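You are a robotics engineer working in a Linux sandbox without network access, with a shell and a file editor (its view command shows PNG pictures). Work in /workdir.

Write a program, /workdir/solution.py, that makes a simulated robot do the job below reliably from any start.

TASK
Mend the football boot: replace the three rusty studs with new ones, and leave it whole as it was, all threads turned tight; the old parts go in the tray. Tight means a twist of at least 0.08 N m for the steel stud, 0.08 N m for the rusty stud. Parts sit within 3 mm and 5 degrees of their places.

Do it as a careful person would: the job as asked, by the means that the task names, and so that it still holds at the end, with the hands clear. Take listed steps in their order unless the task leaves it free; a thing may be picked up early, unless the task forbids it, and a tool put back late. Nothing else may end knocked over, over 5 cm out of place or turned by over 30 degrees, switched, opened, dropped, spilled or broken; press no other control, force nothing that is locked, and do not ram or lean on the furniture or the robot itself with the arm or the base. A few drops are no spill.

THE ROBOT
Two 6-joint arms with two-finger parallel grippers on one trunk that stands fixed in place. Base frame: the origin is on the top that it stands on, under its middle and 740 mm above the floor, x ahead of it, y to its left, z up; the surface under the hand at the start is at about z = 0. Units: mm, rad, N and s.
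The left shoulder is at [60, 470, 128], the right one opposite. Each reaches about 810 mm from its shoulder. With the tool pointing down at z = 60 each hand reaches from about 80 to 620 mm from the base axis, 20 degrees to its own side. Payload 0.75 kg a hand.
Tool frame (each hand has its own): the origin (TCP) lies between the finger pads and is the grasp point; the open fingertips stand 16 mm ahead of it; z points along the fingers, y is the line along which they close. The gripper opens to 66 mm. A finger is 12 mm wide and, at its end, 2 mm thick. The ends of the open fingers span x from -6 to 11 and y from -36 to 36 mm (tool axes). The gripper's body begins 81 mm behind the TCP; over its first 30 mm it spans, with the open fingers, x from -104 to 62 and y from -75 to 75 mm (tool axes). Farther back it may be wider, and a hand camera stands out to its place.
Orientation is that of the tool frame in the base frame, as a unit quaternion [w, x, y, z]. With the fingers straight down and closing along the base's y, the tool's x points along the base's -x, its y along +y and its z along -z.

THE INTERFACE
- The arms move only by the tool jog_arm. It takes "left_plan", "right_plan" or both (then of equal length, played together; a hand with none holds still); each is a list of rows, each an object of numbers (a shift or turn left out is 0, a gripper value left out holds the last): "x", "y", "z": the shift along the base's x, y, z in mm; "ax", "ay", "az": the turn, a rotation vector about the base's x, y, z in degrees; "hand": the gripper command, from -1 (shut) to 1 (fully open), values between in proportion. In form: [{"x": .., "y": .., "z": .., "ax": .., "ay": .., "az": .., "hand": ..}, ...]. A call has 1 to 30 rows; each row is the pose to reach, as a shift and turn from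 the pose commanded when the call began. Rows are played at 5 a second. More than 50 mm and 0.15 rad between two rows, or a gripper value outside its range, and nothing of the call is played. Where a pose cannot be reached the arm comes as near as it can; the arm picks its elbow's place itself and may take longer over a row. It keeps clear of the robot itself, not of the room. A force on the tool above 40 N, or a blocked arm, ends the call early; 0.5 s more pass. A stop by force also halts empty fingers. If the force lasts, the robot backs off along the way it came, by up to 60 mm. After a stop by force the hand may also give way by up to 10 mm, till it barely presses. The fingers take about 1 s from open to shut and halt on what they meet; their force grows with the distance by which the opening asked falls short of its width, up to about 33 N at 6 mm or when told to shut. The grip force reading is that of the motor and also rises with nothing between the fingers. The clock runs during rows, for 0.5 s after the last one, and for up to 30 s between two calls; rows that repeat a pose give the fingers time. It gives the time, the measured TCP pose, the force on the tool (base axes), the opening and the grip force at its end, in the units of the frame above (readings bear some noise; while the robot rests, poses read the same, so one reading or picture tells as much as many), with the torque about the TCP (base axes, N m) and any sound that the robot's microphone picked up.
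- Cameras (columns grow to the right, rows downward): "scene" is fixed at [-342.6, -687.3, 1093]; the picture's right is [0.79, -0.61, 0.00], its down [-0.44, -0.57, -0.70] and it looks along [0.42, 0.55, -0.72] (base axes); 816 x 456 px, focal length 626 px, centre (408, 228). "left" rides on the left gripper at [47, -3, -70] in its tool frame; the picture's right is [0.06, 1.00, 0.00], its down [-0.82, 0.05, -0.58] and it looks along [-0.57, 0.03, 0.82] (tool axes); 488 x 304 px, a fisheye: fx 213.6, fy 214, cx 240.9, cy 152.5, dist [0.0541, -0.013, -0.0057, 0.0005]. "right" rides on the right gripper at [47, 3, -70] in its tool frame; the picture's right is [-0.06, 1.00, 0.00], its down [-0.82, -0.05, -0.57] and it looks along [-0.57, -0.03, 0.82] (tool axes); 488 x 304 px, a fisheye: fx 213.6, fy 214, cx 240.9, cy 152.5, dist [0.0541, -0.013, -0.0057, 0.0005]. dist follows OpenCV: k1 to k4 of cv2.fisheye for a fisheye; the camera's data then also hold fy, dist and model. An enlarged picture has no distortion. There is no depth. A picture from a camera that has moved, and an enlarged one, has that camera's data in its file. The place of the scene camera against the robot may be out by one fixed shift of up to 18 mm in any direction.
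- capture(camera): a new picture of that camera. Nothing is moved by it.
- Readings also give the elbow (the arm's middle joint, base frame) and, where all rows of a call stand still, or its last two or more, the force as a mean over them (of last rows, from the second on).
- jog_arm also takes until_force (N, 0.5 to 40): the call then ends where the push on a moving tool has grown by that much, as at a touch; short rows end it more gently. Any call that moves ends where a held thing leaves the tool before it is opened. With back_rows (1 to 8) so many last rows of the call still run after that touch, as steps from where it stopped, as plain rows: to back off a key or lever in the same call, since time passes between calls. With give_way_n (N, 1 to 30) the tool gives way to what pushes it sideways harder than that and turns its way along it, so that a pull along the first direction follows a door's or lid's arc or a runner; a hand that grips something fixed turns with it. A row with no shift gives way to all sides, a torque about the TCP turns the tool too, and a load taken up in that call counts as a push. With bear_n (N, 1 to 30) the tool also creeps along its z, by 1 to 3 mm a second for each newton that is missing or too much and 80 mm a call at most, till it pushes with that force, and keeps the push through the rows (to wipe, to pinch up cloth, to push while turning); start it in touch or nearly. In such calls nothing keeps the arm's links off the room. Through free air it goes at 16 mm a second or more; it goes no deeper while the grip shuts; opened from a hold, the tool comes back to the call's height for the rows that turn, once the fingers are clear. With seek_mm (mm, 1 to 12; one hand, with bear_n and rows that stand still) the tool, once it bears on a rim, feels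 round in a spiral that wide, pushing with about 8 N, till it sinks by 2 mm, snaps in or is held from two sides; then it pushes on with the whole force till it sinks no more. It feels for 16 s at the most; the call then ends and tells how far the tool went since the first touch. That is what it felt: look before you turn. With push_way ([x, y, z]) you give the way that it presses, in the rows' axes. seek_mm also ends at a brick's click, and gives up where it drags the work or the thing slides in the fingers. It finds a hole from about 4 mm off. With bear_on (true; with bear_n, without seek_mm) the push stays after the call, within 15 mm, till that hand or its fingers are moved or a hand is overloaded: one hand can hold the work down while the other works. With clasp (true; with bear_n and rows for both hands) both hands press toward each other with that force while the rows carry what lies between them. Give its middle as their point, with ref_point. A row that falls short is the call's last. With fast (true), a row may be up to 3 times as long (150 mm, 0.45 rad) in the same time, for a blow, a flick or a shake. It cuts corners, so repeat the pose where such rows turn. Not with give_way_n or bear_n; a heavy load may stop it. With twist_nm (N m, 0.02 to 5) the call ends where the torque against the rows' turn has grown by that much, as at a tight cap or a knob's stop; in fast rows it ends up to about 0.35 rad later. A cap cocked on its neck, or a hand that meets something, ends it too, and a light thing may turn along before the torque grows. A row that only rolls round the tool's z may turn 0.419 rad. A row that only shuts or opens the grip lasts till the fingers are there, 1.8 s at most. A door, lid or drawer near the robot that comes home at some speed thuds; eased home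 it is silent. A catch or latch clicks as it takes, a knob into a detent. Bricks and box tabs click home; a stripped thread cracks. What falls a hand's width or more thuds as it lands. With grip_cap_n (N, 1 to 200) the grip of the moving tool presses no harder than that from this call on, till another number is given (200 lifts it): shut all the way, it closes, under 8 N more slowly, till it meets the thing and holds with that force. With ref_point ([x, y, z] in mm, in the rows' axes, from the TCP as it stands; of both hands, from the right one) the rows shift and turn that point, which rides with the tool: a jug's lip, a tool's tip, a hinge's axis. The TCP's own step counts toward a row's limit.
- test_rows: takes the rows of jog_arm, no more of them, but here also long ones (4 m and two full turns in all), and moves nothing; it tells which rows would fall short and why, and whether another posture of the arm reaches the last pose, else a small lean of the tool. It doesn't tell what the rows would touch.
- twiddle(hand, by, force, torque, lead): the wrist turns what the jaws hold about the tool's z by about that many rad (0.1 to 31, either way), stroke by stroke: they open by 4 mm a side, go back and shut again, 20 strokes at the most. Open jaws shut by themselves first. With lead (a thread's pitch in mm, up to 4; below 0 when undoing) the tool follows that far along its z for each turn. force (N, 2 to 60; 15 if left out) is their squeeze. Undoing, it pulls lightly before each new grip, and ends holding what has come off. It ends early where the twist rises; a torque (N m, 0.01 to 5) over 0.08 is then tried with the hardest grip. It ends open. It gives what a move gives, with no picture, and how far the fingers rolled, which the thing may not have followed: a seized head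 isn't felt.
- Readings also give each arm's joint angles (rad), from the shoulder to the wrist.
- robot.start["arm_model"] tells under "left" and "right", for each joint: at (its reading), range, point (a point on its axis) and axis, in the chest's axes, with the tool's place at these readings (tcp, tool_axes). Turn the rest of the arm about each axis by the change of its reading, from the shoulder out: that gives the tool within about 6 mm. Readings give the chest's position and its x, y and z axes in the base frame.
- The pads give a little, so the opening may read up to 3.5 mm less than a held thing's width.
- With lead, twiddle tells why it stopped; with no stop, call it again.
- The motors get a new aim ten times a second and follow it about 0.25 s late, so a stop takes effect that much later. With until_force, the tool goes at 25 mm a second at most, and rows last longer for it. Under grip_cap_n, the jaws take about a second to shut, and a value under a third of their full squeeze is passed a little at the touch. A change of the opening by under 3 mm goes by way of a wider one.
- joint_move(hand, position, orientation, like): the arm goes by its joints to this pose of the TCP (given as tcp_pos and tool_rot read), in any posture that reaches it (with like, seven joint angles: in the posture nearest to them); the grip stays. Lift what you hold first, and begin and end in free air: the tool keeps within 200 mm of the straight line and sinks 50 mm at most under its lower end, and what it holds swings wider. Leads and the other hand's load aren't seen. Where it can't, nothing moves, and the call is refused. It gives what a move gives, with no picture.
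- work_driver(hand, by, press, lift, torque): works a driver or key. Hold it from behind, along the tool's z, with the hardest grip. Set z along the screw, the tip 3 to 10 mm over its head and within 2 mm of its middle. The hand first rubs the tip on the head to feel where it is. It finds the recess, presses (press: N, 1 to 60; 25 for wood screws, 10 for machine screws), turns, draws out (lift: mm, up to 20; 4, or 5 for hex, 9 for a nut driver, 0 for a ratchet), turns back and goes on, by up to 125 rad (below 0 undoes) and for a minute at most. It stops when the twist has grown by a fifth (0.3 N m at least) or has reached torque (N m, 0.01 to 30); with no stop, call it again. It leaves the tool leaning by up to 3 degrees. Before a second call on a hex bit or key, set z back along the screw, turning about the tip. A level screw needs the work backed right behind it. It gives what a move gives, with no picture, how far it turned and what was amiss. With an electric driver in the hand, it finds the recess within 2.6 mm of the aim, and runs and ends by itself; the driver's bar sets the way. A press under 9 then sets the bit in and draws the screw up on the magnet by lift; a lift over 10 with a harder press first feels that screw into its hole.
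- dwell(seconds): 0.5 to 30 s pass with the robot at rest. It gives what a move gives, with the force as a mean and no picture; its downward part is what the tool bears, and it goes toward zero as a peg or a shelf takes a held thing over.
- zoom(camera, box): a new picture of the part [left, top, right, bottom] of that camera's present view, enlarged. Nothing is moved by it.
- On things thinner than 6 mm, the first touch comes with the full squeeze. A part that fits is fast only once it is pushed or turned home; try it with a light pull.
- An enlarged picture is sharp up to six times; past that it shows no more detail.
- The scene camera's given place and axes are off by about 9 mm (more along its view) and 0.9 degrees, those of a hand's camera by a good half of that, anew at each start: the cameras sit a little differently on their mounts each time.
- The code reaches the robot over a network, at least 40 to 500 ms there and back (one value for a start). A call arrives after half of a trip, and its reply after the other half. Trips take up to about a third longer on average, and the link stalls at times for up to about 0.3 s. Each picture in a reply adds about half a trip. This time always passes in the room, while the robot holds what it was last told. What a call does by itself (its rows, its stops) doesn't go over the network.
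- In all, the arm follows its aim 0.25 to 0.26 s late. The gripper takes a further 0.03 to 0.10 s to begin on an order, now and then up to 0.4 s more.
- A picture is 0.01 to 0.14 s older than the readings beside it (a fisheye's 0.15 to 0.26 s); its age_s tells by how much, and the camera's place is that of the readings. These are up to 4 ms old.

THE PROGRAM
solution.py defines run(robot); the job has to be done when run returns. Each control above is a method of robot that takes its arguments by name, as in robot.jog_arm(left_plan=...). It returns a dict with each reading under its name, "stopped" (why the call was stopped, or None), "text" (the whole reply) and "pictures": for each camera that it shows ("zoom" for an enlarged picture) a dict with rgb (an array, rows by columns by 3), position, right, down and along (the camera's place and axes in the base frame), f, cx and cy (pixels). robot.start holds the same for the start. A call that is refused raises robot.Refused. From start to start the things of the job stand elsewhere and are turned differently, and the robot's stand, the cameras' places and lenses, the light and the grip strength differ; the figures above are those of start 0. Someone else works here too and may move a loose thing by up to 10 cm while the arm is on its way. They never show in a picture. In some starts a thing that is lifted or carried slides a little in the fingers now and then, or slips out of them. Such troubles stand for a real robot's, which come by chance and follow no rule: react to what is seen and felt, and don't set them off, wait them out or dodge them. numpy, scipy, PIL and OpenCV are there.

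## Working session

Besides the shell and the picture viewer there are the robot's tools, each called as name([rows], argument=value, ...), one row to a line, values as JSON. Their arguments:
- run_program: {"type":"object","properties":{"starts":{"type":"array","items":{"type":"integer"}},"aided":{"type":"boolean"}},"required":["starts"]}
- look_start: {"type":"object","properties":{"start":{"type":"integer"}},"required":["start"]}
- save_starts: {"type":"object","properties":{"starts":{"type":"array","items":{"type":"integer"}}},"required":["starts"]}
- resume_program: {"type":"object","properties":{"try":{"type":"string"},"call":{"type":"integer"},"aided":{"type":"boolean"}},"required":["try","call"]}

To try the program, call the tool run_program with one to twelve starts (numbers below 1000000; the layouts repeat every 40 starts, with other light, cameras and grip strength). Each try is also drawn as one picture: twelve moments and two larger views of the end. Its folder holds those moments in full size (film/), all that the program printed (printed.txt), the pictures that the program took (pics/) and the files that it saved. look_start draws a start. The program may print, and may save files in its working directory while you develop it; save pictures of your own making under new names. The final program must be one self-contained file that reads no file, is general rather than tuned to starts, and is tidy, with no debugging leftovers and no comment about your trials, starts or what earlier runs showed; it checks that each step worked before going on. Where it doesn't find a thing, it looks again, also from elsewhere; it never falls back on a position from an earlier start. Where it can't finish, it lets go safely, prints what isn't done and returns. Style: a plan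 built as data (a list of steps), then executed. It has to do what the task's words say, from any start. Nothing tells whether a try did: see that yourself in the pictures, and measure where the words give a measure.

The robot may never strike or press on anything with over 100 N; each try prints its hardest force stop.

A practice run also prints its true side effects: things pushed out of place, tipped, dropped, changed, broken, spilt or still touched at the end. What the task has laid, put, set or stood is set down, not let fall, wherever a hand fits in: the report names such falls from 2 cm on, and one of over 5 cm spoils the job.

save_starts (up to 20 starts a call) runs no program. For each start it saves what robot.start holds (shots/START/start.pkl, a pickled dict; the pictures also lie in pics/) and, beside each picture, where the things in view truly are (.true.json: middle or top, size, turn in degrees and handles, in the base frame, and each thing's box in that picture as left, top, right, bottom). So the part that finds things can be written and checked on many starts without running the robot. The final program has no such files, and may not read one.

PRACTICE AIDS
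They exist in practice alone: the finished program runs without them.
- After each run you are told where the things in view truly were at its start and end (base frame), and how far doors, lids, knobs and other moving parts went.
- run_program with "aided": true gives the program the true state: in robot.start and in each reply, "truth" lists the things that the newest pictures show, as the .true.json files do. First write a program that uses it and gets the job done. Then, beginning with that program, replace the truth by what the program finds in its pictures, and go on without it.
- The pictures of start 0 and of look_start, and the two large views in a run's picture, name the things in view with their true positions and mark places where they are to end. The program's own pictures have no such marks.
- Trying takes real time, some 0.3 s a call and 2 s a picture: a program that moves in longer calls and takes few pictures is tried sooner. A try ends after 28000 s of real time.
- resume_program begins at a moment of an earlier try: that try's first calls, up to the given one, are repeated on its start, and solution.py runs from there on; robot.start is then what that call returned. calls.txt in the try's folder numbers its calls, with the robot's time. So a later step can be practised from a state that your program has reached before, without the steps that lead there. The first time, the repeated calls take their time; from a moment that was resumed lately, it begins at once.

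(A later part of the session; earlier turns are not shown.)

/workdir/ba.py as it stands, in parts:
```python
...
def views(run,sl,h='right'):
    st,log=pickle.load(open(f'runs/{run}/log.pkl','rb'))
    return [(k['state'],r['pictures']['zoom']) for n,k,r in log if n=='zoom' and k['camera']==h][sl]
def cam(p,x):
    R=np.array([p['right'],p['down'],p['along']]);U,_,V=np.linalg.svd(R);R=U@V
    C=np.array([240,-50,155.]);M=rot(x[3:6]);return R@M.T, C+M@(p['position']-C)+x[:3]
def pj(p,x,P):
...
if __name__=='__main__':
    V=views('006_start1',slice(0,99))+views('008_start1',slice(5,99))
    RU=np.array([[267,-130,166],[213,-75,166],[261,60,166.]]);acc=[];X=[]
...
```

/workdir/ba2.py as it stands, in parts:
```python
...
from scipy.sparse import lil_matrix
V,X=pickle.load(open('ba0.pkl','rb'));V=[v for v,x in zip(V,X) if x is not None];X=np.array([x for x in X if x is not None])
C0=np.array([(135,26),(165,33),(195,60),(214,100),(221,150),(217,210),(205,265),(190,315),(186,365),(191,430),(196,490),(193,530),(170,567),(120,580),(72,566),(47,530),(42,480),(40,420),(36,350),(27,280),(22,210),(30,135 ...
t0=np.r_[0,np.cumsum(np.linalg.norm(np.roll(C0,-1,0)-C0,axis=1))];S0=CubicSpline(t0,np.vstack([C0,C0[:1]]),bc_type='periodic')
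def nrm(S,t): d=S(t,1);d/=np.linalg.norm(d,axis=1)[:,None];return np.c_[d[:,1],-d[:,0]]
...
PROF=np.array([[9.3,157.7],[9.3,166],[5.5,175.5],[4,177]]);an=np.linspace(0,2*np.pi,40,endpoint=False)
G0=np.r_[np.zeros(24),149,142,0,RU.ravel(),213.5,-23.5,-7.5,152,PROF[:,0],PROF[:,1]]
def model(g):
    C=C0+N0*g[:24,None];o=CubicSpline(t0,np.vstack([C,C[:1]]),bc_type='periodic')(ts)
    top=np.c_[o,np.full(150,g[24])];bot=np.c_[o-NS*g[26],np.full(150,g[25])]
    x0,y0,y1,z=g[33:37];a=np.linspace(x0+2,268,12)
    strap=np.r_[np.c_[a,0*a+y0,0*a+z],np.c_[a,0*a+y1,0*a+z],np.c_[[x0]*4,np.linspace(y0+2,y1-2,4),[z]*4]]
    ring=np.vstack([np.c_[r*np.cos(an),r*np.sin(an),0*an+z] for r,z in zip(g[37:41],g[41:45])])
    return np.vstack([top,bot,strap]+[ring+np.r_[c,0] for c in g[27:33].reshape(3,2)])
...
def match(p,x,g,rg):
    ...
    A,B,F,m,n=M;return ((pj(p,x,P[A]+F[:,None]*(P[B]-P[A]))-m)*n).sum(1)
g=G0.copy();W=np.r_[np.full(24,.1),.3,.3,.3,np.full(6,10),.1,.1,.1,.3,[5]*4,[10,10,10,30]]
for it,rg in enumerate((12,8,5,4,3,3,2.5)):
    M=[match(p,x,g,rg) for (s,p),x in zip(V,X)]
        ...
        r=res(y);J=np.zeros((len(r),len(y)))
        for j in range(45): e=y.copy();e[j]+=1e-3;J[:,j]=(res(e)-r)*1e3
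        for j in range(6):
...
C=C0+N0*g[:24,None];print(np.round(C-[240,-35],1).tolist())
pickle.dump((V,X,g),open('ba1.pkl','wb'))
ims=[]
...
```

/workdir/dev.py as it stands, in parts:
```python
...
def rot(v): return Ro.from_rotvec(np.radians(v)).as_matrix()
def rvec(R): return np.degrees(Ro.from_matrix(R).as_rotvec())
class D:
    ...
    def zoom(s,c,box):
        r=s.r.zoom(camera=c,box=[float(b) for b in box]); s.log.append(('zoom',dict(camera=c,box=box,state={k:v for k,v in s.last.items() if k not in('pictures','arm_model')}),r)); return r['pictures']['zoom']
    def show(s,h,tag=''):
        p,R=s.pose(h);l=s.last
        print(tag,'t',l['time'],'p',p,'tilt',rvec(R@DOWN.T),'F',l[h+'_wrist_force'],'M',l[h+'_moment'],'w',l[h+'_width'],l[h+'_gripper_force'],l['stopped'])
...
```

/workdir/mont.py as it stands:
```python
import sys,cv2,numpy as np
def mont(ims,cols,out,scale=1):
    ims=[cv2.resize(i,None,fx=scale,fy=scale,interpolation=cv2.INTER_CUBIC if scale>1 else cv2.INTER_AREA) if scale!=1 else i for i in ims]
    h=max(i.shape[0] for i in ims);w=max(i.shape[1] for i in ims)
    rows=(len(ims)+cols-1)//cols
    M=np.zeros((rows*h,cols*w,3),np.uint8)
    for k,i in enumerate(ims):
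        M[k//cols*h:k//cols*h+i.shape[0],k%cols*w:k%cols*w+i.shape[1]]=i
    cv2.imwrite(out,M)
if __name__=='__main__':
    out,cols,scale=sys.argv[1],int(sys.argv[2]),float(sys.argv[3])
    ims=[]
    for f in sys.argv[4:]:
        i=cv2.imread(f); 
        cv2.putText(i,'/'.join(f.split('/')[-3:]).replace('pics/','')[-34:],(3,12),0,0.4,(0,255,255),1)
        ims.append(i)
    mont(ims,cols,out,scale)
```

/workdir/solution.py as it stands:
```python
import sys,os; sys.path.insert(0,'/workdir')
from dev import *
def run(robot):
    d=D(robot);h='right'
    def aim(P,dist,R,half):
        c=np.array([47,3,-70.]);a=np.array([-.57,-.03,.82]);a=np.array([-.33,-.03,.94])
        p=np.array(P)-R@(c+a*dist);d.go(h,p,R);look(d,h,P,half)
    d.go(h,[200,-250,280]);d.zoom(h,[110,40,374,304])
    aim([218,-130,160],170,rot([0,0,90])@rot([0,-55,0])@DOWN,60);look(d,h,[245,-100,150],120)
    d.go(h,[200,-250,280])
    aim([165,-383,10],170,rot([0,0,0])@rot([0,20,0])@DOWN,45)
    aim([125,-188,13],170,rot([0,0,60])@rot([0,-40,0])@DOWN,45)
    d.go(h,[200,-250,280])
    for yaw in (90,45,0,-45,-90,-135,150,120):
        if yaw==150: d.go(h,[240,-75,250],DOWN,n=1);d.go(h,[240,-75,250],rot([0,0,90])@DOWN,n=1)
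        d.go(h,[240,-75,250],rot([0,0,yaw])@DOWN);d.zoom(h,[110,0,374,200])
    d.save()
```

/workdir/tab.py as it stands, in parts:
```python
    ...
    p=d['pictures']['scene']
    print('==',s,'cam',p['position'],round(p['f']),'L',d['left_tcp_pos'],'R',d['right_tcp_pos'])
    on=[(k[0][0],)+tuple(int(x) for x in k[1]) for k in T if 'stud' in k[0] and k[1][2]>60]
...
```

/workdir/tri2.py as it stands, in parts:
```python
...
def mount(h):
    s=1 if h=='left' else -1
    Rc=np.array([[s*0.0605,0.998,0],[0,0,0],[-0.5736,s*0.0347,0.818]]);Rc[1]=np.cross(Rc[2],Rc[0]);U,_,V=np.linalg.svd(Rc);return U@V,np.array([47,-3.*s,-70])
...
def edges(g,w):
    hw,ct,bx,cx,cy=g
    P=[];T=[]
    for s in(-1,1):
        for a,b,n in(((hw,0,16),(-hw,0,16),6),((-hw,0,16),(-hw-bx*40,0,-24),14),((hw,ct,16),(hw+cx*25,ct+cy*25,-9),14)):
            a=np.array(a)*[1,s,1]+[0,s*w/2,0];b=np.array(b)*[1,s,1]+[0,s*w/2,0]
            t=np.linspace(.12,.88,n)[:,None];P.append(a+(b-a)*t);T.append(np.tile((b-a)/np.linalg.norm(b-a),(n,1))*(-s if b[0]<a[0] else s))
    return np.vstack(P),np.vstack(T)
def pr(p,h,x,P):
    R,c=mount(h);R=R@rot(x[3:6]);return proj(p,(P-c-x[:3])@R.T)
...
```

View /workdir/v/a.png

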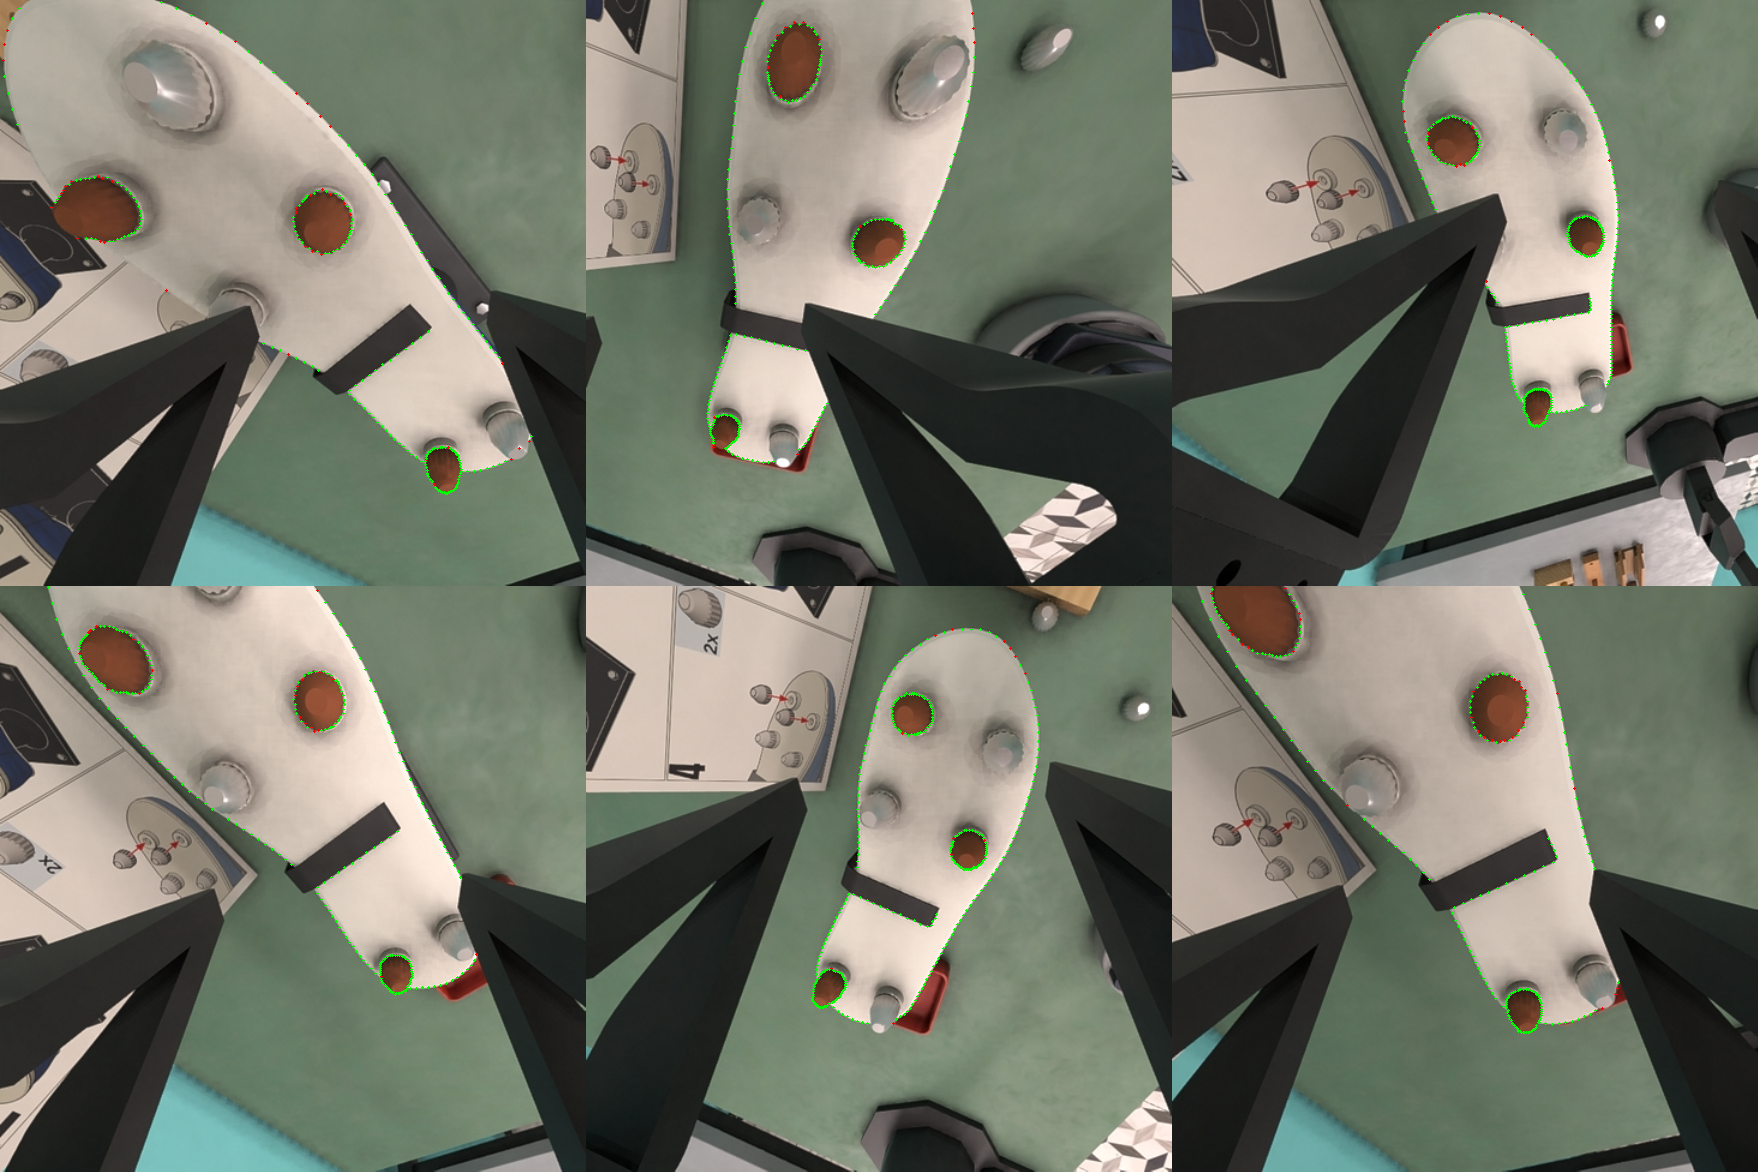

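```bash
cd /workdir; python3 - <<'E'
s=open('ba2.py').read()
s=s.replace("t0=np.r_[0,np.cumsum","""C0=np.array([[7.5, -142.9], [22.6, -138.7], [38.7, -125.9], [49.2, -105.6], [50.3, -80.0], [48.3, -50.0], [41.1, -22.9], [33.8, 2.2], [32.3, 27.5], [36.0, 59.9], [38.3, 90.0], [35.4, 109.7], [23.2, 126.1], [-0.0, 135.0], [-22.8, 126.4], [-35.5, 109.7], [-39.1, 85.0], [-40.3, 55.0], [-41.6, 20.0], [-46.1, -15.1], [-48.8, -50.0], [-43.7, -87.2], [-34.3, -112.1], [-14.7, -133.5]])+[240,-35]
t0=np.r_[0,np.cumsum""")
s=s.replace("V,X=pickle.load(open('ba0.pkl','rb'))","V,X,_=pickle.load(open('ba1.pkl','rb'))").replace("open('ba1.pkl','wb')","open('ba2.pkl','wb')")
s=s.replace("149,142,0,","147.2,139.3,.6,").replace("-23.5,-7.5,152","-23.5,-9.6,151.4").replace("(12,8,5,4,3,3,2.5)","(6,6,6,5,4,3,2.5)")
s=s.replace("PROF[:,0],PROF[:,1]]","PROF[:,0],PROF[:,1],0,0,0]").replace("[10,10,10,30]]","[10,10,10,30],.01,.01,.01]").replace("y[:45]","y[:48]").replace("y[45:]","y[48:]").replace("range(45)","range(48)").replace("45+","48+")
s=s.replace("top=np.c_[o,np.full(150,g[24])];bot=np.c_[o-NS*g[26],np.full(150,g[25])]","dz=g[45]*np.clip((-130-o[:,1])/48,0,1)**2+g[46]*np.clip((o[:,1]+20)/100,0,1)+g[47]*np.clip((-70-o[:,1])/60,0,2);top=np.c_[o,g[24]+dz];bot=np.c_[o-NS*g[26],g[25]+dz]")
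s=s.replace("np.full(6,10)","np.full(6,3)")
open('ba3.py','w').write(s)
E
python3 ba3.py
cat > err.py <<'E'
from ba import *
import tri2
V,X,g=pickle.load(open('ba2.pkl','rb'))
s,p=views('008_start1',slice(0,1))[0];G=[4.92,1.4,.16,.203,.428];x=np.zeros(6);h='right'
for rg in(15,8,4,2):
    m,n,ok=tri2.match(p,h,x,G,66,rg);P=edges(G,66)[0]
    x=least_squares(lambda y:np.r_[((pr(p,h,y,P)-m)*n).sum(1)[ok],y[3:]*1],x,loss='cauchy',f_scale=.5).x
print('mount',x)
Rm,cm=mount(h);Rm=Rm@rot(x[3:]);cm=cm+x[:3];out=[]
for (s,p),y in zip(V,X):
    R,c=cam(p,y);Rt=R.T@Rm;pt=c-Rt@cm
    q=s['right_tool_rot'];Rr=Ro.from_quat(q[1:]+q[:1]).as_matrix();prd=np.array(s['right_tcp_pos'])
    print(np.array(s['right_joint angles'])[[0,1,3,4,5,6]],'dp',pt-prd,'drot',rvec(Rt@Rr.T),'tool',rvec(Rr.T@Rt),'cam',Rr.T@(p['position']-prd))
    out.append((s,pt,Rt))
pickle.dump(out,open('err.pkl','wb'))
E
python3 err.py
```

```text
6767 0.21357471321221183 [ 148.42  136.83    0.93  267.23 -130.    213.19  -75.03  261.04   59.92  213.65  -23.14   -9.86  151.63    9.71    9.61    5.73    4.13  157.59  166.01  175.57  177.     -2.56    0.19   -0.81]
6758 0.23532416618572333 [ 148.55  137.06    0.92  267.25 -129.98  213.21  -75.04  261.02   59.92  213.6   -23.54   -9.84  151.59    9.71    9.62    5.73    4.11  157.58  166.02  175.57  177.     -2.53    0.14   -0.92]
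6765 0.24402853171740388 [ 148.61  137.73    0.86  267.26 -129.98  213.22  -75.05  261.01   59.94  213.65  -23.56   -9.85  151.63    9.71    9.63    5.73    4.12  157.58  166.02  175.57  177.     -2.65    0.15   -0.88]
6746 0.24563242076335234 [ 148.65  137.67    0.86  267.25 -129.98  213.21  -75.04  261.03   59.94  213.63  -23.52   -9.85  151.64    9.71    9.63    5.73    4.12  157.59  166.01  175.57  177.     -2.65    0.13   -0.91]
6736 0.24557405959376166 [ 148.71  138.02    0.83  267.25 -129.98  213.21  -75.04  261.02   59.94  213.63  -23.51   -9.86  151.65    9.71    9.63    5.74    4.12  157.59  166.02  175.56  177.     -2.66    0.13   -0.91]
[[7.5, -143.8], [23.1, -139.7], [39.1, -126.3], [49.2, -105.6], [50.2, -80.0], [48.0, -50.1], [40.7, -23.0], [33.3, 2.1], [31.9, 27.5], [35.7, 59.9], [37.7, 90.0], [34.5, 109.3], [22.4, 125.1], [0.0, 133.3], [-22.0, 125.4], [-34.9, 109.5], [-38.9, 85.0], [-40.1, 55.0], [-41.4, 20.0], [-45.7, -15.2], [-48.4, -50.0], [-43.4, -87.1], [-34.0, -111.9], [-14.8, -133.7]]
mount [-1.39 -0.15 -6.93 -0.13 -0.51  0.87]
[ 1.23  0.31  1.18 -0.    1.65  0.28] dp [-1.01 -0.2  -7.72] drot [-0.27 -0.36 -4.26] tool [0.45 0.01 4.26] cam [ 46.61   3.38 -69.69]
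[ 1.22  0.38  0.99 -0.26  1.72 -0.65] dp [ 1.41 -2.64 -8.05] drot [ 0.77 -0.15 -4.28] tool [-0.1   0.32  4.34] cam [ 46.42   2.82 -69.4 ]
[ 1.08  0.22  1.25  0.17  1.85 -0.56] dp [-2.16 -2.88 -7.27] drot [-1.43 -0.37 -4.24] tool [-0.04  0.42  4.47] cam [ 46.47   2.63 -69.36]
[ 1.2   0.47  0.79 -0.01  1.89  0.14] dp [-0.85 -0.25 -7.91] drot [-0.35  0.04 -4.33] tool [0.14 0.36 4.33] cam [ 45.79   3.01 -69.84]
[ 1.26  0.18  1.24 -0.3   1.81 -0.83] dp [ 1.83 -4.21 -7.09] drot [ 0.68 -0.82 -4.16] tool [-0.12  0.37  4.27] cam [ 46.6    2.55 -69.64]
[ 1.18  0.4   0.99 -0.01  1.76 -0.04] dp [-0.58  0.24 -7.94] drot [ 0.12 -0.22 -4.24] tool [ 0.17 -0.16  4.24] cam [ 45.82   3.09 -69.12]
[ 1.16  0.27  1.18 -0.12  1.79 -0.75] dp [-0.01 -3.51 -7.73] drot [-0.2  -0.56 -4.28] tool [-0.18  0.45  4.3 ] cam [ 45.7    3.29 -69.55]
[1.07 0.13 1.4  0.   1.62 0.9 ] dp [-0.25  1.03 -8.17] drot [-0.52 -0.46 -4.25] tool [ 0.57 -0.34  4.25] cam [ 47.43   3.68 -69.31]
[ 1.03  0.27  1.06  0.34  1.95 -0.44] dp [-3.75 -1.49 -7.23] drot [-2.02 -0.23 -4.12] tool [0.34 0.48 4.56] cam [ 46.16   2.62 -69.34]
[ 1.13  0.11  1.28 -0.    1.76  1.71] dp [ 1.93  1.41 -7.47] drot [-0.82 -0.53 -4.33] tool [ 0.42 -0.83  4.34] cam [ 47.81   3.49 -69.63]
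[1.14 0.27 1.12 0.08 1.71 0.93] dp [ 81.    16.34 -33.33] drot [-16.48  49.1  -12.75] tool [ 4.23 50.32 17.16] cam [ 46.87   3.79 -69.46]
[ 1.21  0.27  1.17 -0.01  1.71  1.62] dp [ 1.53  1.35 -8.12] drot [-0.82 -0.57 -4.43] tool [ 0.55 -0.85  4.42] cam [ 47.66   3.58 -69.2 ]
[ 1.15  0.15  1.31  0.03  1.5  -0.72] dp [-0.26 -1.11 -8.52] drot [-0.13  0.88 -4.16] tool [-0.21  0.3   4.24] cam [ 46.54   2.82 -69.31]
[ 1.1   0.28  1.12 -0.    1.74 -0.98] dp [-0.27 -2.54 -7.48] drot [-0.4   0.21 -4.26] tool [-0.38  0.25  4.26] cam [ 46.44   2.31 -70.02]
[ 1.15  0.63  0.52 -0.07  2.2  -0.1 ] dp [-1.87 -2.17 -7.26] drot [-0.52 -1.19 -4.26] tool [0.36 0.25 4.43] cam [ 46.34   3.51 -69.77]
[ 1.22  0.58  0.58 -0.05  2.19  1.09] dp [-0.93 -0.28 -7.87] drot [-0.72 -1.39 -4.19] tool [ 0.63 -0.41  4.41] cam [ 47.6    3.44 -69.62]
[1.22 0.33 0.99 0.01 1.83 0.34] dp [-0.75 -0.2  -8.1 ] drot [-0.44 -0.29 -4.35] tool [0.48 0.12 4.35] cam [ 46.41   3.06 -69.46]
[ 1.02 -0.01  1.48  0.33  1.45  0.46] dp [-1.82  3.13 -7.27] drot [-1.09  1.29 -4.  ] tool [ 0.48 -0.01  4.32] cam [ 46.98   2.88 -69.25]
[ 1.15  0.15  1.29 -0.    1.71  0.84] dp [-20.75   4.32 -49.74] drot [ 10.63 -38.1  -20.66] tool [  1.3  -39.45  20.82] cam [ 47.01   3.73 -69.39]
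[ 1.08  0.26  1.2   0.1   1.66 -0.65] dp [-1.33 -1.79 -7.99] drot [-0.67  0.35 -4.18] tool [-0.12  0.35  4.23] cam [ 46.48   2.68 -69.4 ]
[ 1.14  0.29  1.12  0.    1.75 -0.43] dp [-0.8  -1.75 -7.9 ] drot [-0.34 -0.01 -4.35] tool [-0.02  0.3   4.36] cam [ 46.28   3.05 -69.52]
[ 1.15  0.28  1.12 -0.01  1.74  0.36] dp [-0.85 -0.18 -7.93] drot [-0.38 -0.27 -4.24] tool [0.44 0.11 4.24] cam [ 46.67   3.12 -69.38]
[ 1.15  0.27  1.13 -0.01  1.74  1.15] dp [ 0.76  1.21 -7.89] drot [-0.43 -0.31 -4.29] tool [ 0.45 -0.27  4.29] cam [ 47.43   3.71 -69.33]
[ 1.15  0.27  1.13 -0.01  1.74  1.93] dp [ 2.65  1.35 -7.56] drot [-0.75 -0.28 -4.31] tool [ 0.35 -0.76  4.3 ] cam [ 47.8    3.33 -69.52]
[ 1.14  0.28  1.13  0.01  1.74 -1.48] dp [ 33.39 -25.35  -9.83] drot [17.98 16.51  7.67] tool [  7.37 -23.21  -7.87] cam [ 46.84   2.33 -69.18]
[ 1.15  0.27  1.13 -0.01  1.74 -0.95] dp [-0.31 -2.51 -7.85] drot [-0.2   0.06 -4.33] tool [-0.18  0.14  4.33] cam [ 46.45   2.51 -69.37]
```

```bash
cd /workdir; cat > err2.py <<'E'
from dev import *
from scipy.optimize import least_squares
st,_=pickle.load(open('runs/006_start1/log.pkl','rb'));A=st['arm_model']['right'];J=[0,1,3,4,5,6]
def fk(q):
    R=np.eye(3);t=np.zeros(3)
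    for j in J:
        a=np.array(A['axis'][j]);a/=np.linalg.norm(a);p=np.array(A['point'][j]);M=Ro.from_rotvec(a*(q[j]-A['at'][j])).as_matrix()
        t=t+R@(p-M@p);R=R@M
    return R@A['tcp']+t+[0,0,128],R@np.array(A['tool_axes']).T
O=pickle.load(open('err.pkl','rb'));D_=[]
for s,pt,Rt in O:
    q=np.array(s['right_joint angles']);p,R=fk(q);qq=s['right_tool_rot'];Rr=Ro.from_quat(qq[1:]+qq[:1]).as_matrix()
    if np.linalg.norm(pt-p)<15:D_.append((q,pt,Rt,np.array(s['right_tcp_pos']),Rr))
print(np.array([np.r_[fk(q)[0]-p,rvec(fk(q)[1]@R.T)] for q,_,_,p,R in D_])[:8])
def res(x):
    o=[]
    for q,pt,Rt,pr,Rr in D_:
        dq=np.zeros(7);dq[J]=np.radians(x[:6]);p,R=fk(q+dq)
        o.append(np.r_[p+R@x[6:9]+x[12:15]-pt,2*rvec(R@rot(x[9:12])@Rt.T)])
    return np.r_[np.ravel(o),x[:6]*.05,x[6:9]*[.05,.05,1],x[9:12]*[.2,.2,1],x[12:]*.05]
r=least_squares(res,np.zeros(15));print(r.x);print(r.fun[:-15].reshape(-1,6).std(0))
for h in('left','right'):
  for s in(0,4):
    a=pickle.load(open(f'shots/{s}/start.pkl','rb'))['arm_model'][h];P=np.array(a['point']+[a['tcp']]);print(np.linalg.norm(np.diff(P,axis=0),axis=1))
E
python3 err2.py
```

```text
[[-0.13 -0.1   0.46 -0.01 -0.05  0.02]
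 [-0.15 -0.48  0.41 -0.02  0.03 -0.06]
 [ 0.13 -0.29 -0.17 -0.09 -0.    0.  ]
 [ 0.1  -0.07 -0.11 -0.09  0.06  0.02]
 [ 0.01  0.13 -0.19  0.07 -0.06  0.13]
 [ 0.31 -0.11 -0.35  0.03  0.01  0.03]
 [ 0.39 -0.21 -0.08 -0.16  0.   -0.04]
 [-0.11  0.24  0.18 -0.01 -0.11  0.05]]
[-0.08 -0.04 -0.19 -0.3   0.79  4.19  1.1   2.24  3.09 -0.04 -0.34  0.01  0.79  1.96 -6.13]
[0.65 0.65 0.45 0.22 0.22 0.15]
[ 48.     0.   305.9  199.97  99.95 104.71  95.01]
[ 48.     0.   305.88 199.99 100.03 104.71  95.01]
[ 48.     0.   305.85 200.05  99.98 104.71  95.01]
[ 48.     0.   305.86 200.05  99.99 104.71  95.01]
```

```bash
cd /workdir
cat > k_10_geometry.py <<'E'
"""Mend the football boot: swap its rusty studs for new ones and put the old ones in the tray."""
import cv2
import numpy as np
from scipy.interpolate import CubicSpline
from scipy.ndimage import map_coordinates
from scipy.optimize import least_squares
from scipy.spatial.transform import Rotation

# ---------------------------------------------------------------------------------------------
# Geometry. Lengths are in mm. A pose is a 4 x 4 matrix.
# ---------------------------------------------------------------------------------------------

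UP = np.array([0.0, 0.0, 1.0])
POINTING_DOWN = np.diag([-1.0, 1.0, -1.0])


def unit(v):
    v = np.asarray(v, float)
    return v / np.maximum(np.linalg.norm(v, axis=-1, keepdims=True), 1e-12)


def norm(v):
    return np.linalg.norm(v, axis=-1)


def turn(degrees):
    """The rotation matrix of a rotation vector in degrees."""
    return Rotation.from_rotvec(np.radians(degrees)).as_matrix()


def turn_of(matrix):
    return np.degrees(Rotation.from_matrix(matrix).as_rotvec())


def angle(a, b):
    return np.degrees(np.arccos(np.clip(np.sum(unit(a) * unit(b), axis=-1), -1, 1)))


def turn_onto(a, b):
    """The least rotation that takes direction a to direction b."""
    return turn(unit(np.cross(a, b)) * angle(a, b))


def pose(rotation=np.eye(3), place=(0, 0, 0)):
    rotation, place = np.asarray(rotation, float), np.asarray(place, float)
    result = np.zeros(np.broadcast_shapes(rotation.shape[:-2], place.shape[:-1]) + (4, 4))
    result[..., :3, :3], result[..., :3, 3], result[..., 3, 3] = rotation, place, 1
    return result


def small_pose(x):
    """A pose from a shift and a rotation vector in degrees."""
    return pose(turn(x[3:6]), x[:3])


def pose_gap(a, b):
    """The shift and the turn (degrees) that take pose a to pose b."""
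    return np.concatenate([b[..., :3, 3] - a[..., :3, 3],
                           turn_of(b[..., :3, :3] @ np.swapaxes(a[..., :3, :3], -1, -2))], axis=-1)


def shifted(frame, shift):
    result = frame.copy()
    result[..., :3, 3] += shift
    return result


def apply(frame, points):
    return np.asarray(points, float) @ np.swapaxes(frame[..., :3, :3], -1, -2) + (
        frame[:3, 3] if frame.ndim == 2 else frame[..., None, :3, 3])


inv = np.linalg.inv


def about(axis, radians):
    """Rotation matrices about the x, y or z axis (0, 1, 2)."""
    c, s = np.cos(radians), np.sin(radians)
    i, j = (axis + 1) % 3, (axis + 2) % 3
    result = np.zeros(np.shape(radians) + (3, 3))
    result[..., axis, axis], result[..., i, i], result[..., j, j] = 1, c, c
    result[..., j, i], result[..., i, j] = s, -s
    return result


class Kinematics:
    """A six-joint arm with a spherical wrist, measured off robot.start["arm_model"]."""

    JOINTS = [0, 1, 3, 4, 5, 6]
    TOOL = np.array([[0.0, 0, 1], [0, 1, 0], [-1, 0, 0]])

    def __init__(self, model, chest):
        point = np.array(model["point"])
        self.limits = np.array(model["range"])[self.JOINTS]
        self.sign = np.sign(model["axis"][0][2])
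        self.shoulder = point[1] + chest
        upper = point[3] - point[1]
        self.upper, self.fore = norm(upper), norm(point[5] - point[3])
        self.hand = norm(np.array(model["tcp"]) - point[5])
        outward = about(2, self.sign * model["at"][0])[:, 0]
        self.lean = np.arctan2(upper @ outward, upper[2]) - model["at"][1]

    def links(self, q):
        """The elbow's and wrist's places, the forearm's axes and the tool's pose."""
        q = np.moveaxis(np.asarray(q, float), -1, 0)
        base = about(2, self.sign * q[0])
        elbow = self.shoulder + self.upper * (base @ about(1, q[1] + self.lean))[..., 2]
        fore = base @ about(1, q[1] + q[2] - np.pi / 2) @ about(0, self.sign * q[3])
        wrist = elbow + self.fore * fore[..., 0]
        tool = fore @ about(1, q[4]) @ about(0, self.sign * q[5]) @ self.TOOL
        return elbow, wrist, fore, pose(tool, wrist + self.hand * tool[..., 2])

    def forward(self, q):
        return self.links(q)[3]

    def inverse(self, tool):
        """Joint angles with the elbow up and the wrist bent down; nan where out of reach."""
        reach = tool[..., :3, 3] - self.hand * tool[..., :3, 2] - self.shoulder
        heading, distance = np.arctan2(reach[..., 1], reach[..., 0]), norm(reach)
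        with np.errstate(invalid="ignore"):
            inner = np.arccos((distance ** 2 + self.upper ** 2 - self.fore ** 2) / (2 * distance * self.upper))
            bend = np.arccos((distance ** 2 - self.upper ** 2 - self.fore ** 2) / (2 * self.fore * self.upper))
        q1 = np.arccos(reach[..., 2] / distance) - inner - self.lean
        q2 = bend + self.lean
        fore = about(2, heading) @ about(1, q1 + q2 - np.pi / 2)
        m = np.swapaxes(fore, -1, -2) @ tool[..., :3, :3] @ self.TOOL.T
        return np.stack([self.sign * heading, q1, q2, self.sign * np.arctan2(m[..., 1, 0], -m[..., 2, 0]),
                         np.arccos(np.clip(m[..., 0, 0], -1, 1)),
                         self.sign * np.arctan2(m[..., 0, 1], m[..., 0, 2])], axis=-1)

    def slack(self, q):
        """How far (rad) the joints are from their ends, from a straight elbow and a straight wrist."""
        low, high = self.limits.T.copy()
        low[2], low[4] = self.lean + 0.15, 0.25
        return np.nan_to_num(np.minimum(q - low, high - q).min(axis=-1), nan=-1.0)
E
cat > k_20_vision.py <<'E'


# ---------------------------------------------------------------------------------------------
# Pictures, and fitting the outlines of known shapes to them.
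# ---------------------------------------------------------------------------------------------

TIP = 16.0                  # the fingertips' distance ahead of the TCP
FULL_OPENING = 66.0
FINGER_TIP_HALF = 4.9

# A stud along its axis, from the end of its shank: (radius, height) of the rims of its head.
STUD_RIMS = np.array([[9.0, 6.0], [9.5, 6.8], [9.5, 15.0], [5.6, 24.5], [4.0, 26.0]])
SHANK_RADIUS, SHANK_LENGTH, STUD_RADIUS, STUD_BAND = 2.5, 6.0, 9.5, 10.5

# The boot, upside down on its stand. Its frame lies on the table under the sole's middle, y to the heel.
SOLE_RIM = np.array([
    [7.5, -143.8], [23.1, -139.7], [39.1, -126.3], [49.2, -105.6], [50.2, -80.0], [48.0, -50.1],
    [40.7, -23.0], [33.3, 2.1], [31.9, 27.5], [35.7, 59.9], [37.7, 90.0], [34.5, 109.3], [22.4, 125.1],
    [0.0, 133.3], [-22.0, 125.4], [-34.9, 109.5], [-38.9, 85.0], [-40.1, 55.0], [-41.4, 20.0],
    [-45.7, -15.2], [-48.4, -50.0], [-43.4, -87.1], [-34.0, -111.9], [-14.8, -133.7]])
SOCKETS = np.array([[-22.2, -95.0], [27.2, -95.0], [-26.8, -40.0], [28.0, -40.0], [-21.0, 95.0], [21.0, 95.0]])
SOLE_TOP, SOCKET_TOP = 150.0, 157.0
STRAP = (-26.4, 11.5, 25.1, 151.6)      # its free end's x, its two edges' y, its height


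class Shot:
    """A picture. For a hand's camera it also holds the arm's joints and the grip's opening."""

    def __init__(self, picture, joints=None, opening=None):
        self.rgb, self.joints, self.opening = picture["rgb"], joints, opening
        self.focal = np.array([picture["f"], picture.get("fy", picture["f"])], float)
        self.centre = np.array([picture["cx"], picture["cy"]], float)
        self.fisheye = picture.get("dist")
        self.size = np.array(self.rgb.shape[1::-1])
        axes = np.array([picture["right"], picture["down"], picture["along"]]).T
        self.camera = pose(Rotation.from_matrix(axes).as_matrix(), picture["position"])
        self.hidden = np.zeros(self.rgb.shape[:2], np.uint8)

    def pixels(self, points):
        """Where points in the camera's frame show."""
        if self.fisheye is None:
            return self.centre + self.focal * points[..., :2] / np.maximum(points[..., 2:], 1e-3)
        theta = np.arctan2(norm(points[..., :2]), points[..., 2])
        bent = theta * np.polyval(np.r_[self.fisheye[::-1], 1], theta ** 2)
        return self.centre + self.focal * unit(points[..., :2]) * bent[..., None]

    def project(self, points):
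        return self.pixels(apply(inv(self.camera), points))

    def rays(self, pixels):
        flat = (np.asarray(pixels, float) - self.centre) / self.focal
        return unit(np.concatenate([flat, np.ones(flat.shape[:-1] + (1,))], axis=-1)) @ self.camera[:3, :3].T

    def on_level(self, pixels, height):
        rays = self.rays(pixels)
        return self.camera[:3, 3] + rays * (height - self.camera[2, 3]) / np.minimum(rays[..., 2:], -1e-3)

    def sees(self, pixels, border=1):
        inside = np.all((pixels >= border) & (pixels < self.size - border), axis=-1)
        at = np.clip(pixels, 0, self.size - 1).astype(int)
        return inside & (self.hidden[at[..., 1], at[..., 0]] == 0)

    def hide(self, points, grow=3):
        """Marks the convex body with these corners (camera's frame) as blocking the view."""
        points = points[points[:, 2] > 2]
        if len(points) > 2:
            hull = cv2.convexHull(np.clip(self.pixels(points), -20000, 20000).astype(np.int32))
            cv2.fillConvexPoly(self.hidden, hull, 1)
            cv2.polylines(self.hidden, [hull], True, 1, 2 * grow)

    def colours(self, pixels, blur=0.7):
        image = cv2.GaussianBlur(self.rgb.astype(np.float32), (0, 0), blur)
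        flat = (pixels.reshape(len(pixels), -1, 2) - 0.5).astype(np.float32)
        taken = cv2.remap(image, flat[..., 0], flat[..., 1], cv2.INTER_LINEAR, borderMode=cv2.BORDER_REPLICATE)
        return taken.reshape(pixels.shape[:-1] + (3,))


def normals_of(shot, frame, points, tangents, outward):
    """The picture's unit normals of an outline, turned to the side that `outward` shows on."""
    at = shot.pixels(apply(frame, points))
    along = unit(shot.pixels(apply(frame, points + 0.1 * tangents)) - at)
    normals = np.c_[along[:, 1], -along[:, 0]]
    side = np.sum(normals * (shot.pixels(apply(frame, points + 0.1 * outward)) - at), axis=1)
    return normals * np.where(side < 0, -1, 1)[:, None]


def rings(rims, count=40):
    a = np.linspace(0, 2 * np.pi, count, endpoint=False)
    return np.vstack([np.c_[r * np.cos(a), r * np.sin(a), np.full(count, z)] for r, z in rims])


def hull_outline(shot, frame, corners, spacing=1.2):
    """Points on the outline of a convex body, with their outward normals in the picture."""
    at = shot.pixels(apply(frame, corners))
    first = cv2.convexHull(at.astype(np.float32), returnPoints=False)[:, 0]
    second = np.roll(first, -1)
    length = np.r_[0, np.cumsum(norm(at[second] - at[first]))]
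    count = int(np.sum(norm(corners[second] - corners[first])) / spacing)
    where = (np.arange(count) + 0.5) / count * length[-1]
    edge = np.searchsorted(length, where) - 1
    part = ((where - length[edge]) / np.diff(length)[edge])[:, None]
    along = unit(at[second] - at[first])[edge]
    return corners[first][edge] * (1 - part) + corners[second][edge] * part, np.c_[along[:, 1], -along[:, 0]]


def log_step(colours):
    """The change of log colour across each place of the profiles, from inside to outside."""
    logs = np.log(colours + 12)
    return logs[:, 4:] - logs[:, :-4]


def lighter_outside(colours):
    return log_step(colours).mean(axis=2) / 0.12


def whiter_inside(colours):
    return -log_step(colours.min(axis=2)) / 0.12


def any_edge(colours):
    step = log_step(colours)
    grey = step.mean(axis=2, keepdims=True)
    return np.hypot(grey[..., 0] / 0.10, norm(step - grey) / 0.045)


def fit_outline(shot, outline, frame_of, x, spread, reaches, prior=None):
    """Fits the parameters x of a shape's pose frame_of(x), given in the camera's frame, to the picture.

    outline(frame) lists the shape's edges as (points, picture normals, edge measure). `spread` is how far
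    x may be from `prior`; `reaches` are the search distances in pixels, round by round.
    Returns x, the share of the visible outline that lies on edges, and the covariance of x.
    """
    x, spread = np.array(x, float), np.asarray(spread, float)
    prior = x.copy() if prior is None else np.asarray(prior, float)
    share, information = 0.0, np.diag(spread ** -2)
    for reach in reaches:
        frame = frame_of(x)
        step = max(0.5, reach / 16)
        offsets = np.arange(-np.ceil(reach / step) - 2, np.ceil(reach / step) + 3) * step
        found = []
        for points, normals, measure in outline(frame):
            at = shot.pixels(apply(frame, points))
            keep = shot.sees(at, 3)
            if keep.any():
                profile = at[keep, None] + normals[keep, None] * offsets[:, None]
                strength = measure(shot.colours(profile, max(0.7, step))) * shot.sees(profile[:, 2:-2])
                found.append((points[keep], normals[keep], at[keep], strength))
        if sum(len(f[0]) for f in found) < 12:
            return x, 0.0, np.diag(spread ** 2)
        points, normals, at, strength = (np.concatenate(f) for f in zip(*found))
        left, middle, right = strength[:, :-2], strength[:, 1:-1], strength[:, 2:]
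        peak = (middle > left) & (middle >= right) & (middle > 0.45)
        bend = np.where(peak, left - 2 * middle + right, -1)
        edge = offsets[3:-3] + step * peak * 0.5 * (left - right) / bend
        weight = peak * np.minimum(middle, 3.0) ** 2

        def moved(y):
            return np.sum((shot.pixels(apply(frame_of(y), points)) - at) * normals, axis=1)

        slope = np.array([(moved(x + 0.01 * e) / 0.01) for e in np.eye(len(x))]).T
        change = np.zeros(len(x))
        for width in reach * np.array([0.7, 0.5, 0.35, 0.25, 0.2, 0.2]) + 0.4:
            miss = edge - (slope @ change)[:, None]
            near = weight * np.exp(-0.5 * (miss / width) ** 2)
            total = near.sum(axis=1) + 1e-9
            target = np.sum(near * edge, axis=1) / total
            trust = total / (total + 0.7) / (2.5 * width) ** 2
            information = slope.T @ (slope * trust[:, None]) + np.diag(spread ** -2)
            change = np.linalg.solve(information, slope.T @ (trust * target) + (prior - x) / spread ** 2)
        x = x + change
        share = np.mean(np.any(peak & (np.abs(miss) < max(1.0, 0.3 * reach)), axis=1))
    return x, share, inv(information)


def finger_outline(shot, frame):
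    """The straight edges of both fingertips."""
    half, edges = FINGER_TIP_HALF, []
    for side in (-1, 1):
        for start, way, outward, count in (((half, 0, TIP), (-2 * half, 0, 0), (0, 0, 1), 8),
                                           ((-half, 0, TIP), (-6.4, 0, -40), (-1, 0, 0), 16),
                                           ((half, 1.4, TIP), (5.1, 10.7, -25), (0, 1, 0.4), 16)):
            flip = np.array([1, side, 1])
            points = (np.add(start, np.outer(np.linspace(0.1, 0.9, count), way)) + [0, shot.opening / 2, 0]) * flip
            normals = normals_of(shot, frame, points, unit(way) * flip, np.multiply(outward, flip))
            edges.append((points, normals, lighter_outside))
    return edges


def finger_corners(opening):
    """The corners of convex pieces that cover the two fingers, in the tool's frame."""
    sections = ((TIP, -4.9, 4.9, 1.4), (-30, -12.3, 16.5, 21), (-42, -14.5, 30, 24), (-62, -19, 30, 24))
    for side in (-1, 1):
        for pair in zip(sections, sections[1:]):
            yield np.array([[x, side * (opening / 2 + y), z] for z, low, high, thick in pair
                            for x in (low, high) for y in (0, thick)])


def sole_curves(count=150):
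    """The sole's upper and lower rims with their tangents; the toe curls down a little."""
    closed = np.vstack([SOLE_RIM, SOLE_RIM[:1]])
    knots = np.r_[0, np.cumsum(norm(np.diff(closed, axis=0)))]
    spline = CubicSpline(knots, closed, bc_type="periodic")
    along = np.linspace(0, knots[-1], count, endpoint=False)
    rim, tangents = spline(along), np.c_[unit(spline(along, 1)), np.zeros(count)]
    curl = -2.7 * np.clip((-95 - rim[:, 1]) / 48, 0, 1) ** 2 - 0.9 * np.clip((-35 - rim[:, 1]) / 60, 0, 2)
    outward = np.cross(tangents, UP)
    return np.c_[rim, 148.7 + curl], np.c_[rim, 138.0 + curl] - 0.8 * outward, tangents, outward


SOLE_UPPER, SOLE_LOWER, SOLE_TANGENT, SOLE_OUTWARD = sole_curves()
STUD_HEAD = rings(STUD_RIMS)


def seat(socket):
    """The end of the shank of a stud that is screwed home, in the boot's frame."""
    return np.r_[SOCKETS[socket], SOCKET_TOP - SHANK_LENGTH]


def boot_outline(shot, frame, rusty=()):
    """The edges of the sole, of the strap on it and of the rusty studs in the given sockets."""
    normals = normals_of(shot, frame, SOLE_UPPER, SOLE_TANGENT, SOLE_OUTWARD)
    lower = np.sum((shot.pixels(apply(frame, SOLE_LOWER)) - shot.pixels(apply(frame, SOLE_UPPER))) * normals, 1) > 0
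    edges = [(np.where(lower[:, None], SOLE_LOWER, SOLE_UPPER), normals, whiter_inside)]
    end, near, far, height = STRAP
    eye = inv(frame)[:3, 3]
    for start, way, outward, count in (((end, near), (54, 0), (0, -1, 0), 14), ((end, far), (54, 0), (0, 1, 0), 14),
                                       ((end, near), (0, far - near), (-1, 0, 0), 5)):
        points = np.c_[np.add(start, np.outer(np.linspace(0.08, 0.92, count), way)), np.full(count, height)]
        points[:, 2] -= 1.6 * ((eye - points) @ outward > 0)
        edges.append((points, normals_of(shot, frame, points, unit(np.r_[way, 0]), np.array(outward)), lighter_outside))
    for socket in rusty:
        edges.append((*hull_outline(shot, frame, STUD_HEAD + seat(socket), 2.5), any_edge))
    return edges
E
cat > k_30_arm.py <<'E'


# ---------------------------------------------------------------------------------------------
# One arm: its readings, what they are off by, its camera and its moves.
# ---------------------------------------------------------------------------------------------

class Trouble(Exception):
    """A step did not work out."""


class Arm:
    # What the readings may be off by: six joints (degrees), the hand on the wrist and the arm's foot (mm, degrees).
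    ERROR_SPREAD = np.array([0.6, 0.8, 0.8, 2.0, 2.0, 4.0, 1.5, 1.5, 1.5, 0.5, 0.5, 0.5, 2.0, 2.0, 4.0])

    def __init__(self, robot, name):
        self.robot, self.name = robot, name
        start = robot.start
        self.chain = Kinematics(start["arm_model"][name], np.array(start["chest position"]))
        self.error = np.zeros(len(self.ERROR_SPREAD))
        self.note(start)
        self.lens = Shot(start["pictures"][name])
        self.mount = inv(self.read) @ self.lens.camera
        self.given_mount = self.mount.copy()

    def note(self, reply):
        w, x, y, z = reply[self.name + "_tool_rot"]
        self.read = pose(Rotation.from_quat([x, y, z, w]).as_matrix(), reply[self.name + "_tcp_pos"])
        self.joints = np.array(reply[self.name + "_joint angles"])[Kinematics.JOINTS]
        self.opening = reply[self.name + "_width"]
        self.force = np.array(reply[self.name + "_wrist_force"])
        self.moment = np.array(reply[self.name + "_moment"])
        self.reply = reply
        return reply

    def truly(self, read, error=None):
        """Where the tool truly is when its pose is read so."""
        error = self.error if error is None else error
        joints = self.chain.inverse(read) + np.radians(error[:6])
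        return shifted(self.chain.forward(joints) @ small_pose(error[6:12]), error[12:15])

    def as_read(self, tool):
        joints = self.chain.inverse(shifted(tool, -self.error[12:15]) @ inv(small_pose(self.error[6:12])))
        return self.chain.forward(joints - np.radians(self.error[:6]))

    @property
    def tool(self):
        return self.truly(self.read)

    # -- looking

    def picture(self, box):
        reply = self.robot.zoom(camera=self.name, box=[float(b) for b in box])
        shot = Shot(reply["pictures"]["zoom"], self.joints, self.opening)
        shot.read = self.read
        shot.camera = self.tool @ self.mount
        for corners in finger_corners(self.opening):
            shot.hide(apply(inv(self.mount), corners))
        return shot

    def look_at(self, points, border=8):
        """An enlarged picture that just holds these points, as far as the camera's view does."""
        at = self.lens.pixels(apply(inv(self.tool @ self.mount), np.reshape(points, (-1, 3))))
        low, high = at.min(axis=0) - border, at.max(axis=0) + border
        size = self.lens.size
        half = np.minimum(np.maximum((high - low) / 2, 40), [150, size[1] / 2])
        middle = np.clip((low + high) / 2, half, size - half)
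        return self.picture(np.r_[middle - half, middle + half])

    def calibrate_camera(self):
        """Finds how the camera sits on the hand, from the open fingers in its picture."""
        shot = self.picture([130, 50, 354, 250])
        shot.hidden[:] = 0

        def frame_of(x):
            return inv(small_pose(x) @ self.given_mount)

        fits = [fit_outline(shot, lambda frame: finger_outline(shot, frame), frame_of, [x, y, 0, 0, 0, 0],
                            [6, 6, 6, 0.4, 0.4, 0.4], (30, 16, 8, 4, 2, 2), np.zeros(6))
                for x, y in ((0, 0), (4, 3), (-4, 3), (4, -3), (-4, -3))]
        x, share, _ = max(fits, key=lambda fit: fit[1])
        if share > 0.7:
            self.mount = small_pose(x) @ self.given_mount
        return share > 0.7

    # -- moving

    def play(self, gaps, hand=None, **options):
        """Plays rows, each a shift and a turn from the pose commanded so far."""
        rows = [dict(zip(("x", "y", "z", "ax", "ay", "az"), map(float, gap))) for gap in gaps]
        for row in rows if hand is not None else ():
            row["hand"] = float(hand)
        return self.note(self.robot.jog_arm(**{self.name + "_plan": rows}, **options))

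    def jog(self, gap, step=30.0, rest=0, **options):
        gap = np.r_[gap, np.zeros(6 - len(gap))]
        count = int(max(1, np.ceil(norm(gap[:3]) / step), np.ceil(norm(gap[3:]) / 7)))
        return self.play([gap * min(k, count) / count for k in range(1, count + rest + 1)], **options)

    def grip(self, opening, **options):
        return self.play(np.zeros((2, 6)), hand=2 * opening / FULL_OPENING - 1, **options)

    def settle(self, tool, within=1.0, rounds=6, step=30.0):
        """Goes straight to a pose, and on against the joints' friction until it is there."""
        goal = self.as_read(tool)
        for _ in range(rounds):
            gap = pose_gap(self.read, goal)
            if norm(gap[:3]) < within and norm(gap[3:]) < within:
                return True
            self.jog(gap, step)
        return False
E
cat > build.py <<'E'
import glob,sys
lib=''.join(open(f).read() for f in sorted(glob.glob('/workdir/k_*.py')))
open('/workdir/core.py','w').write(lib)
if len(sys.argv)>1: open('/workdir/solution.py','w').write(lib+''.join(open(f).read() for f in sys.argv[1:] if f!='final'))
E
cat > x_common.py <<'E'

import pickle
np.set_printoptions(precision=2,suppress=True,linewidth=200)
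_log=open('log.txt','w')
def P(*a): print(*a,file=_log,flush=True)
def down(yaw=0,tilt=0): return turn([0,0,yaw])@turn([0,tilt,0])@POINTING_DOWN
def truth_boot(robot):
    s=np.array([t['centre'] for t in robot.start['truth'] if 'rusty' in t['name']]);h=s[s[:,1].argmax()]
    return pose(place=[h[0]-21,h[1]-95,0])
def boot_fix(arm,boot,rusty=(1,2,5),pts=None,reaches=(30,16,8,4,2,2)):
    shot=arm.look_at(apply(boot,SOLE_UPPER if pts is None else pts))
    base=inv(shot.camera)@boot;c=pose(place=apply(inv(boot),arm.tool[:3,3]))
    x,share,cov=fit_outline(shot,lambda f:boot_outline(shot,f,rusty),lambda x:base@c@small_pose(x)@inv(c),np.zeros(6),[10,10,10,3,3,4],reaches)
    shot.camera=boot@inv(base@c@small_pose(x)@inv(c))
    return shot,shot.camera@inv(arm.mount),share,np.sqrt(np.diag(cov))
E
cat > x_err.py <<'E'
def run(robot):
    boot=truth_boot(robot);b=boot[:3,3];rng=np.random.default_rng(1);out={}
    arms=[Arm(robot,n) for n in('left','right')]
    for a in arms:
        s=-a.chain.sign;a.settle(pose(down(),[300,s*470,325]),3,2)
        P(a.name,a.calibrate_camera(),pose_gap(a.given_mount,a.mount))
    for a in arms:
        s=-a.chain.sign;data=[]
        y=s*max(s*b[1]+40,40)
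        L=[(yaw,0,0,y,245) for yaw in(0,45,90,135,60,-45,-90)]+[(rng.uniform(30,110),rng.uniform(-20,20),rng.uniform(-20,20),y+s*rng.uniform(0,130),rng.uniform(220,290)) for i in range(10)]
        for yaw,t1,t2,yy,z in L:
            T=pose(turn([t2,0,0])@down(-s*yaw,t1),[b[0]-10,yy,z])
            if a.chain.slack(a.chain.inverse(T))<.03: continue
            a.settle(T,3,2)
            shot,tool,share,sd=boot_fix(a,boot)
            P(a.joints,pose_gap(a.read,tool),round(share,2),sd);data.append((a.read,a.joints,tool,share,sd))
        out[a.name]=(a.mount,data);a.settle(pose(down(),[300,s*470,325]),3,2)
    pickle.dump(out,open('err.pkl','wb'))
E
python3 build.py x_common.py x_err.py; python3 - <<'E'
from core import *
import pickle
np.set_printoptions(precision=3,suppress=True)
class R: start=pickle.load(open('shots/0/start.pkl','rb'))
for n in('left','right'):
    a=Arm(R,n);print(pose_gap(a.read,a.chain.forward(a.joints)),a.chain.inverse(a.read)-a.joints,a.chain.lean)
E
```

```text
[-0.027  0.168 -0.087 -0.014  0.109  0.014] [ 0.001  0.    -0.001 -0.002 -0.     0.   ] 0.1960154653562986
[-0.148 -0.189  0.306  0.031  0.087 -0.058] [ 0.001 -0.     0.002 -0.002 -0.002 -0.001] 0.19577693212390168
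```

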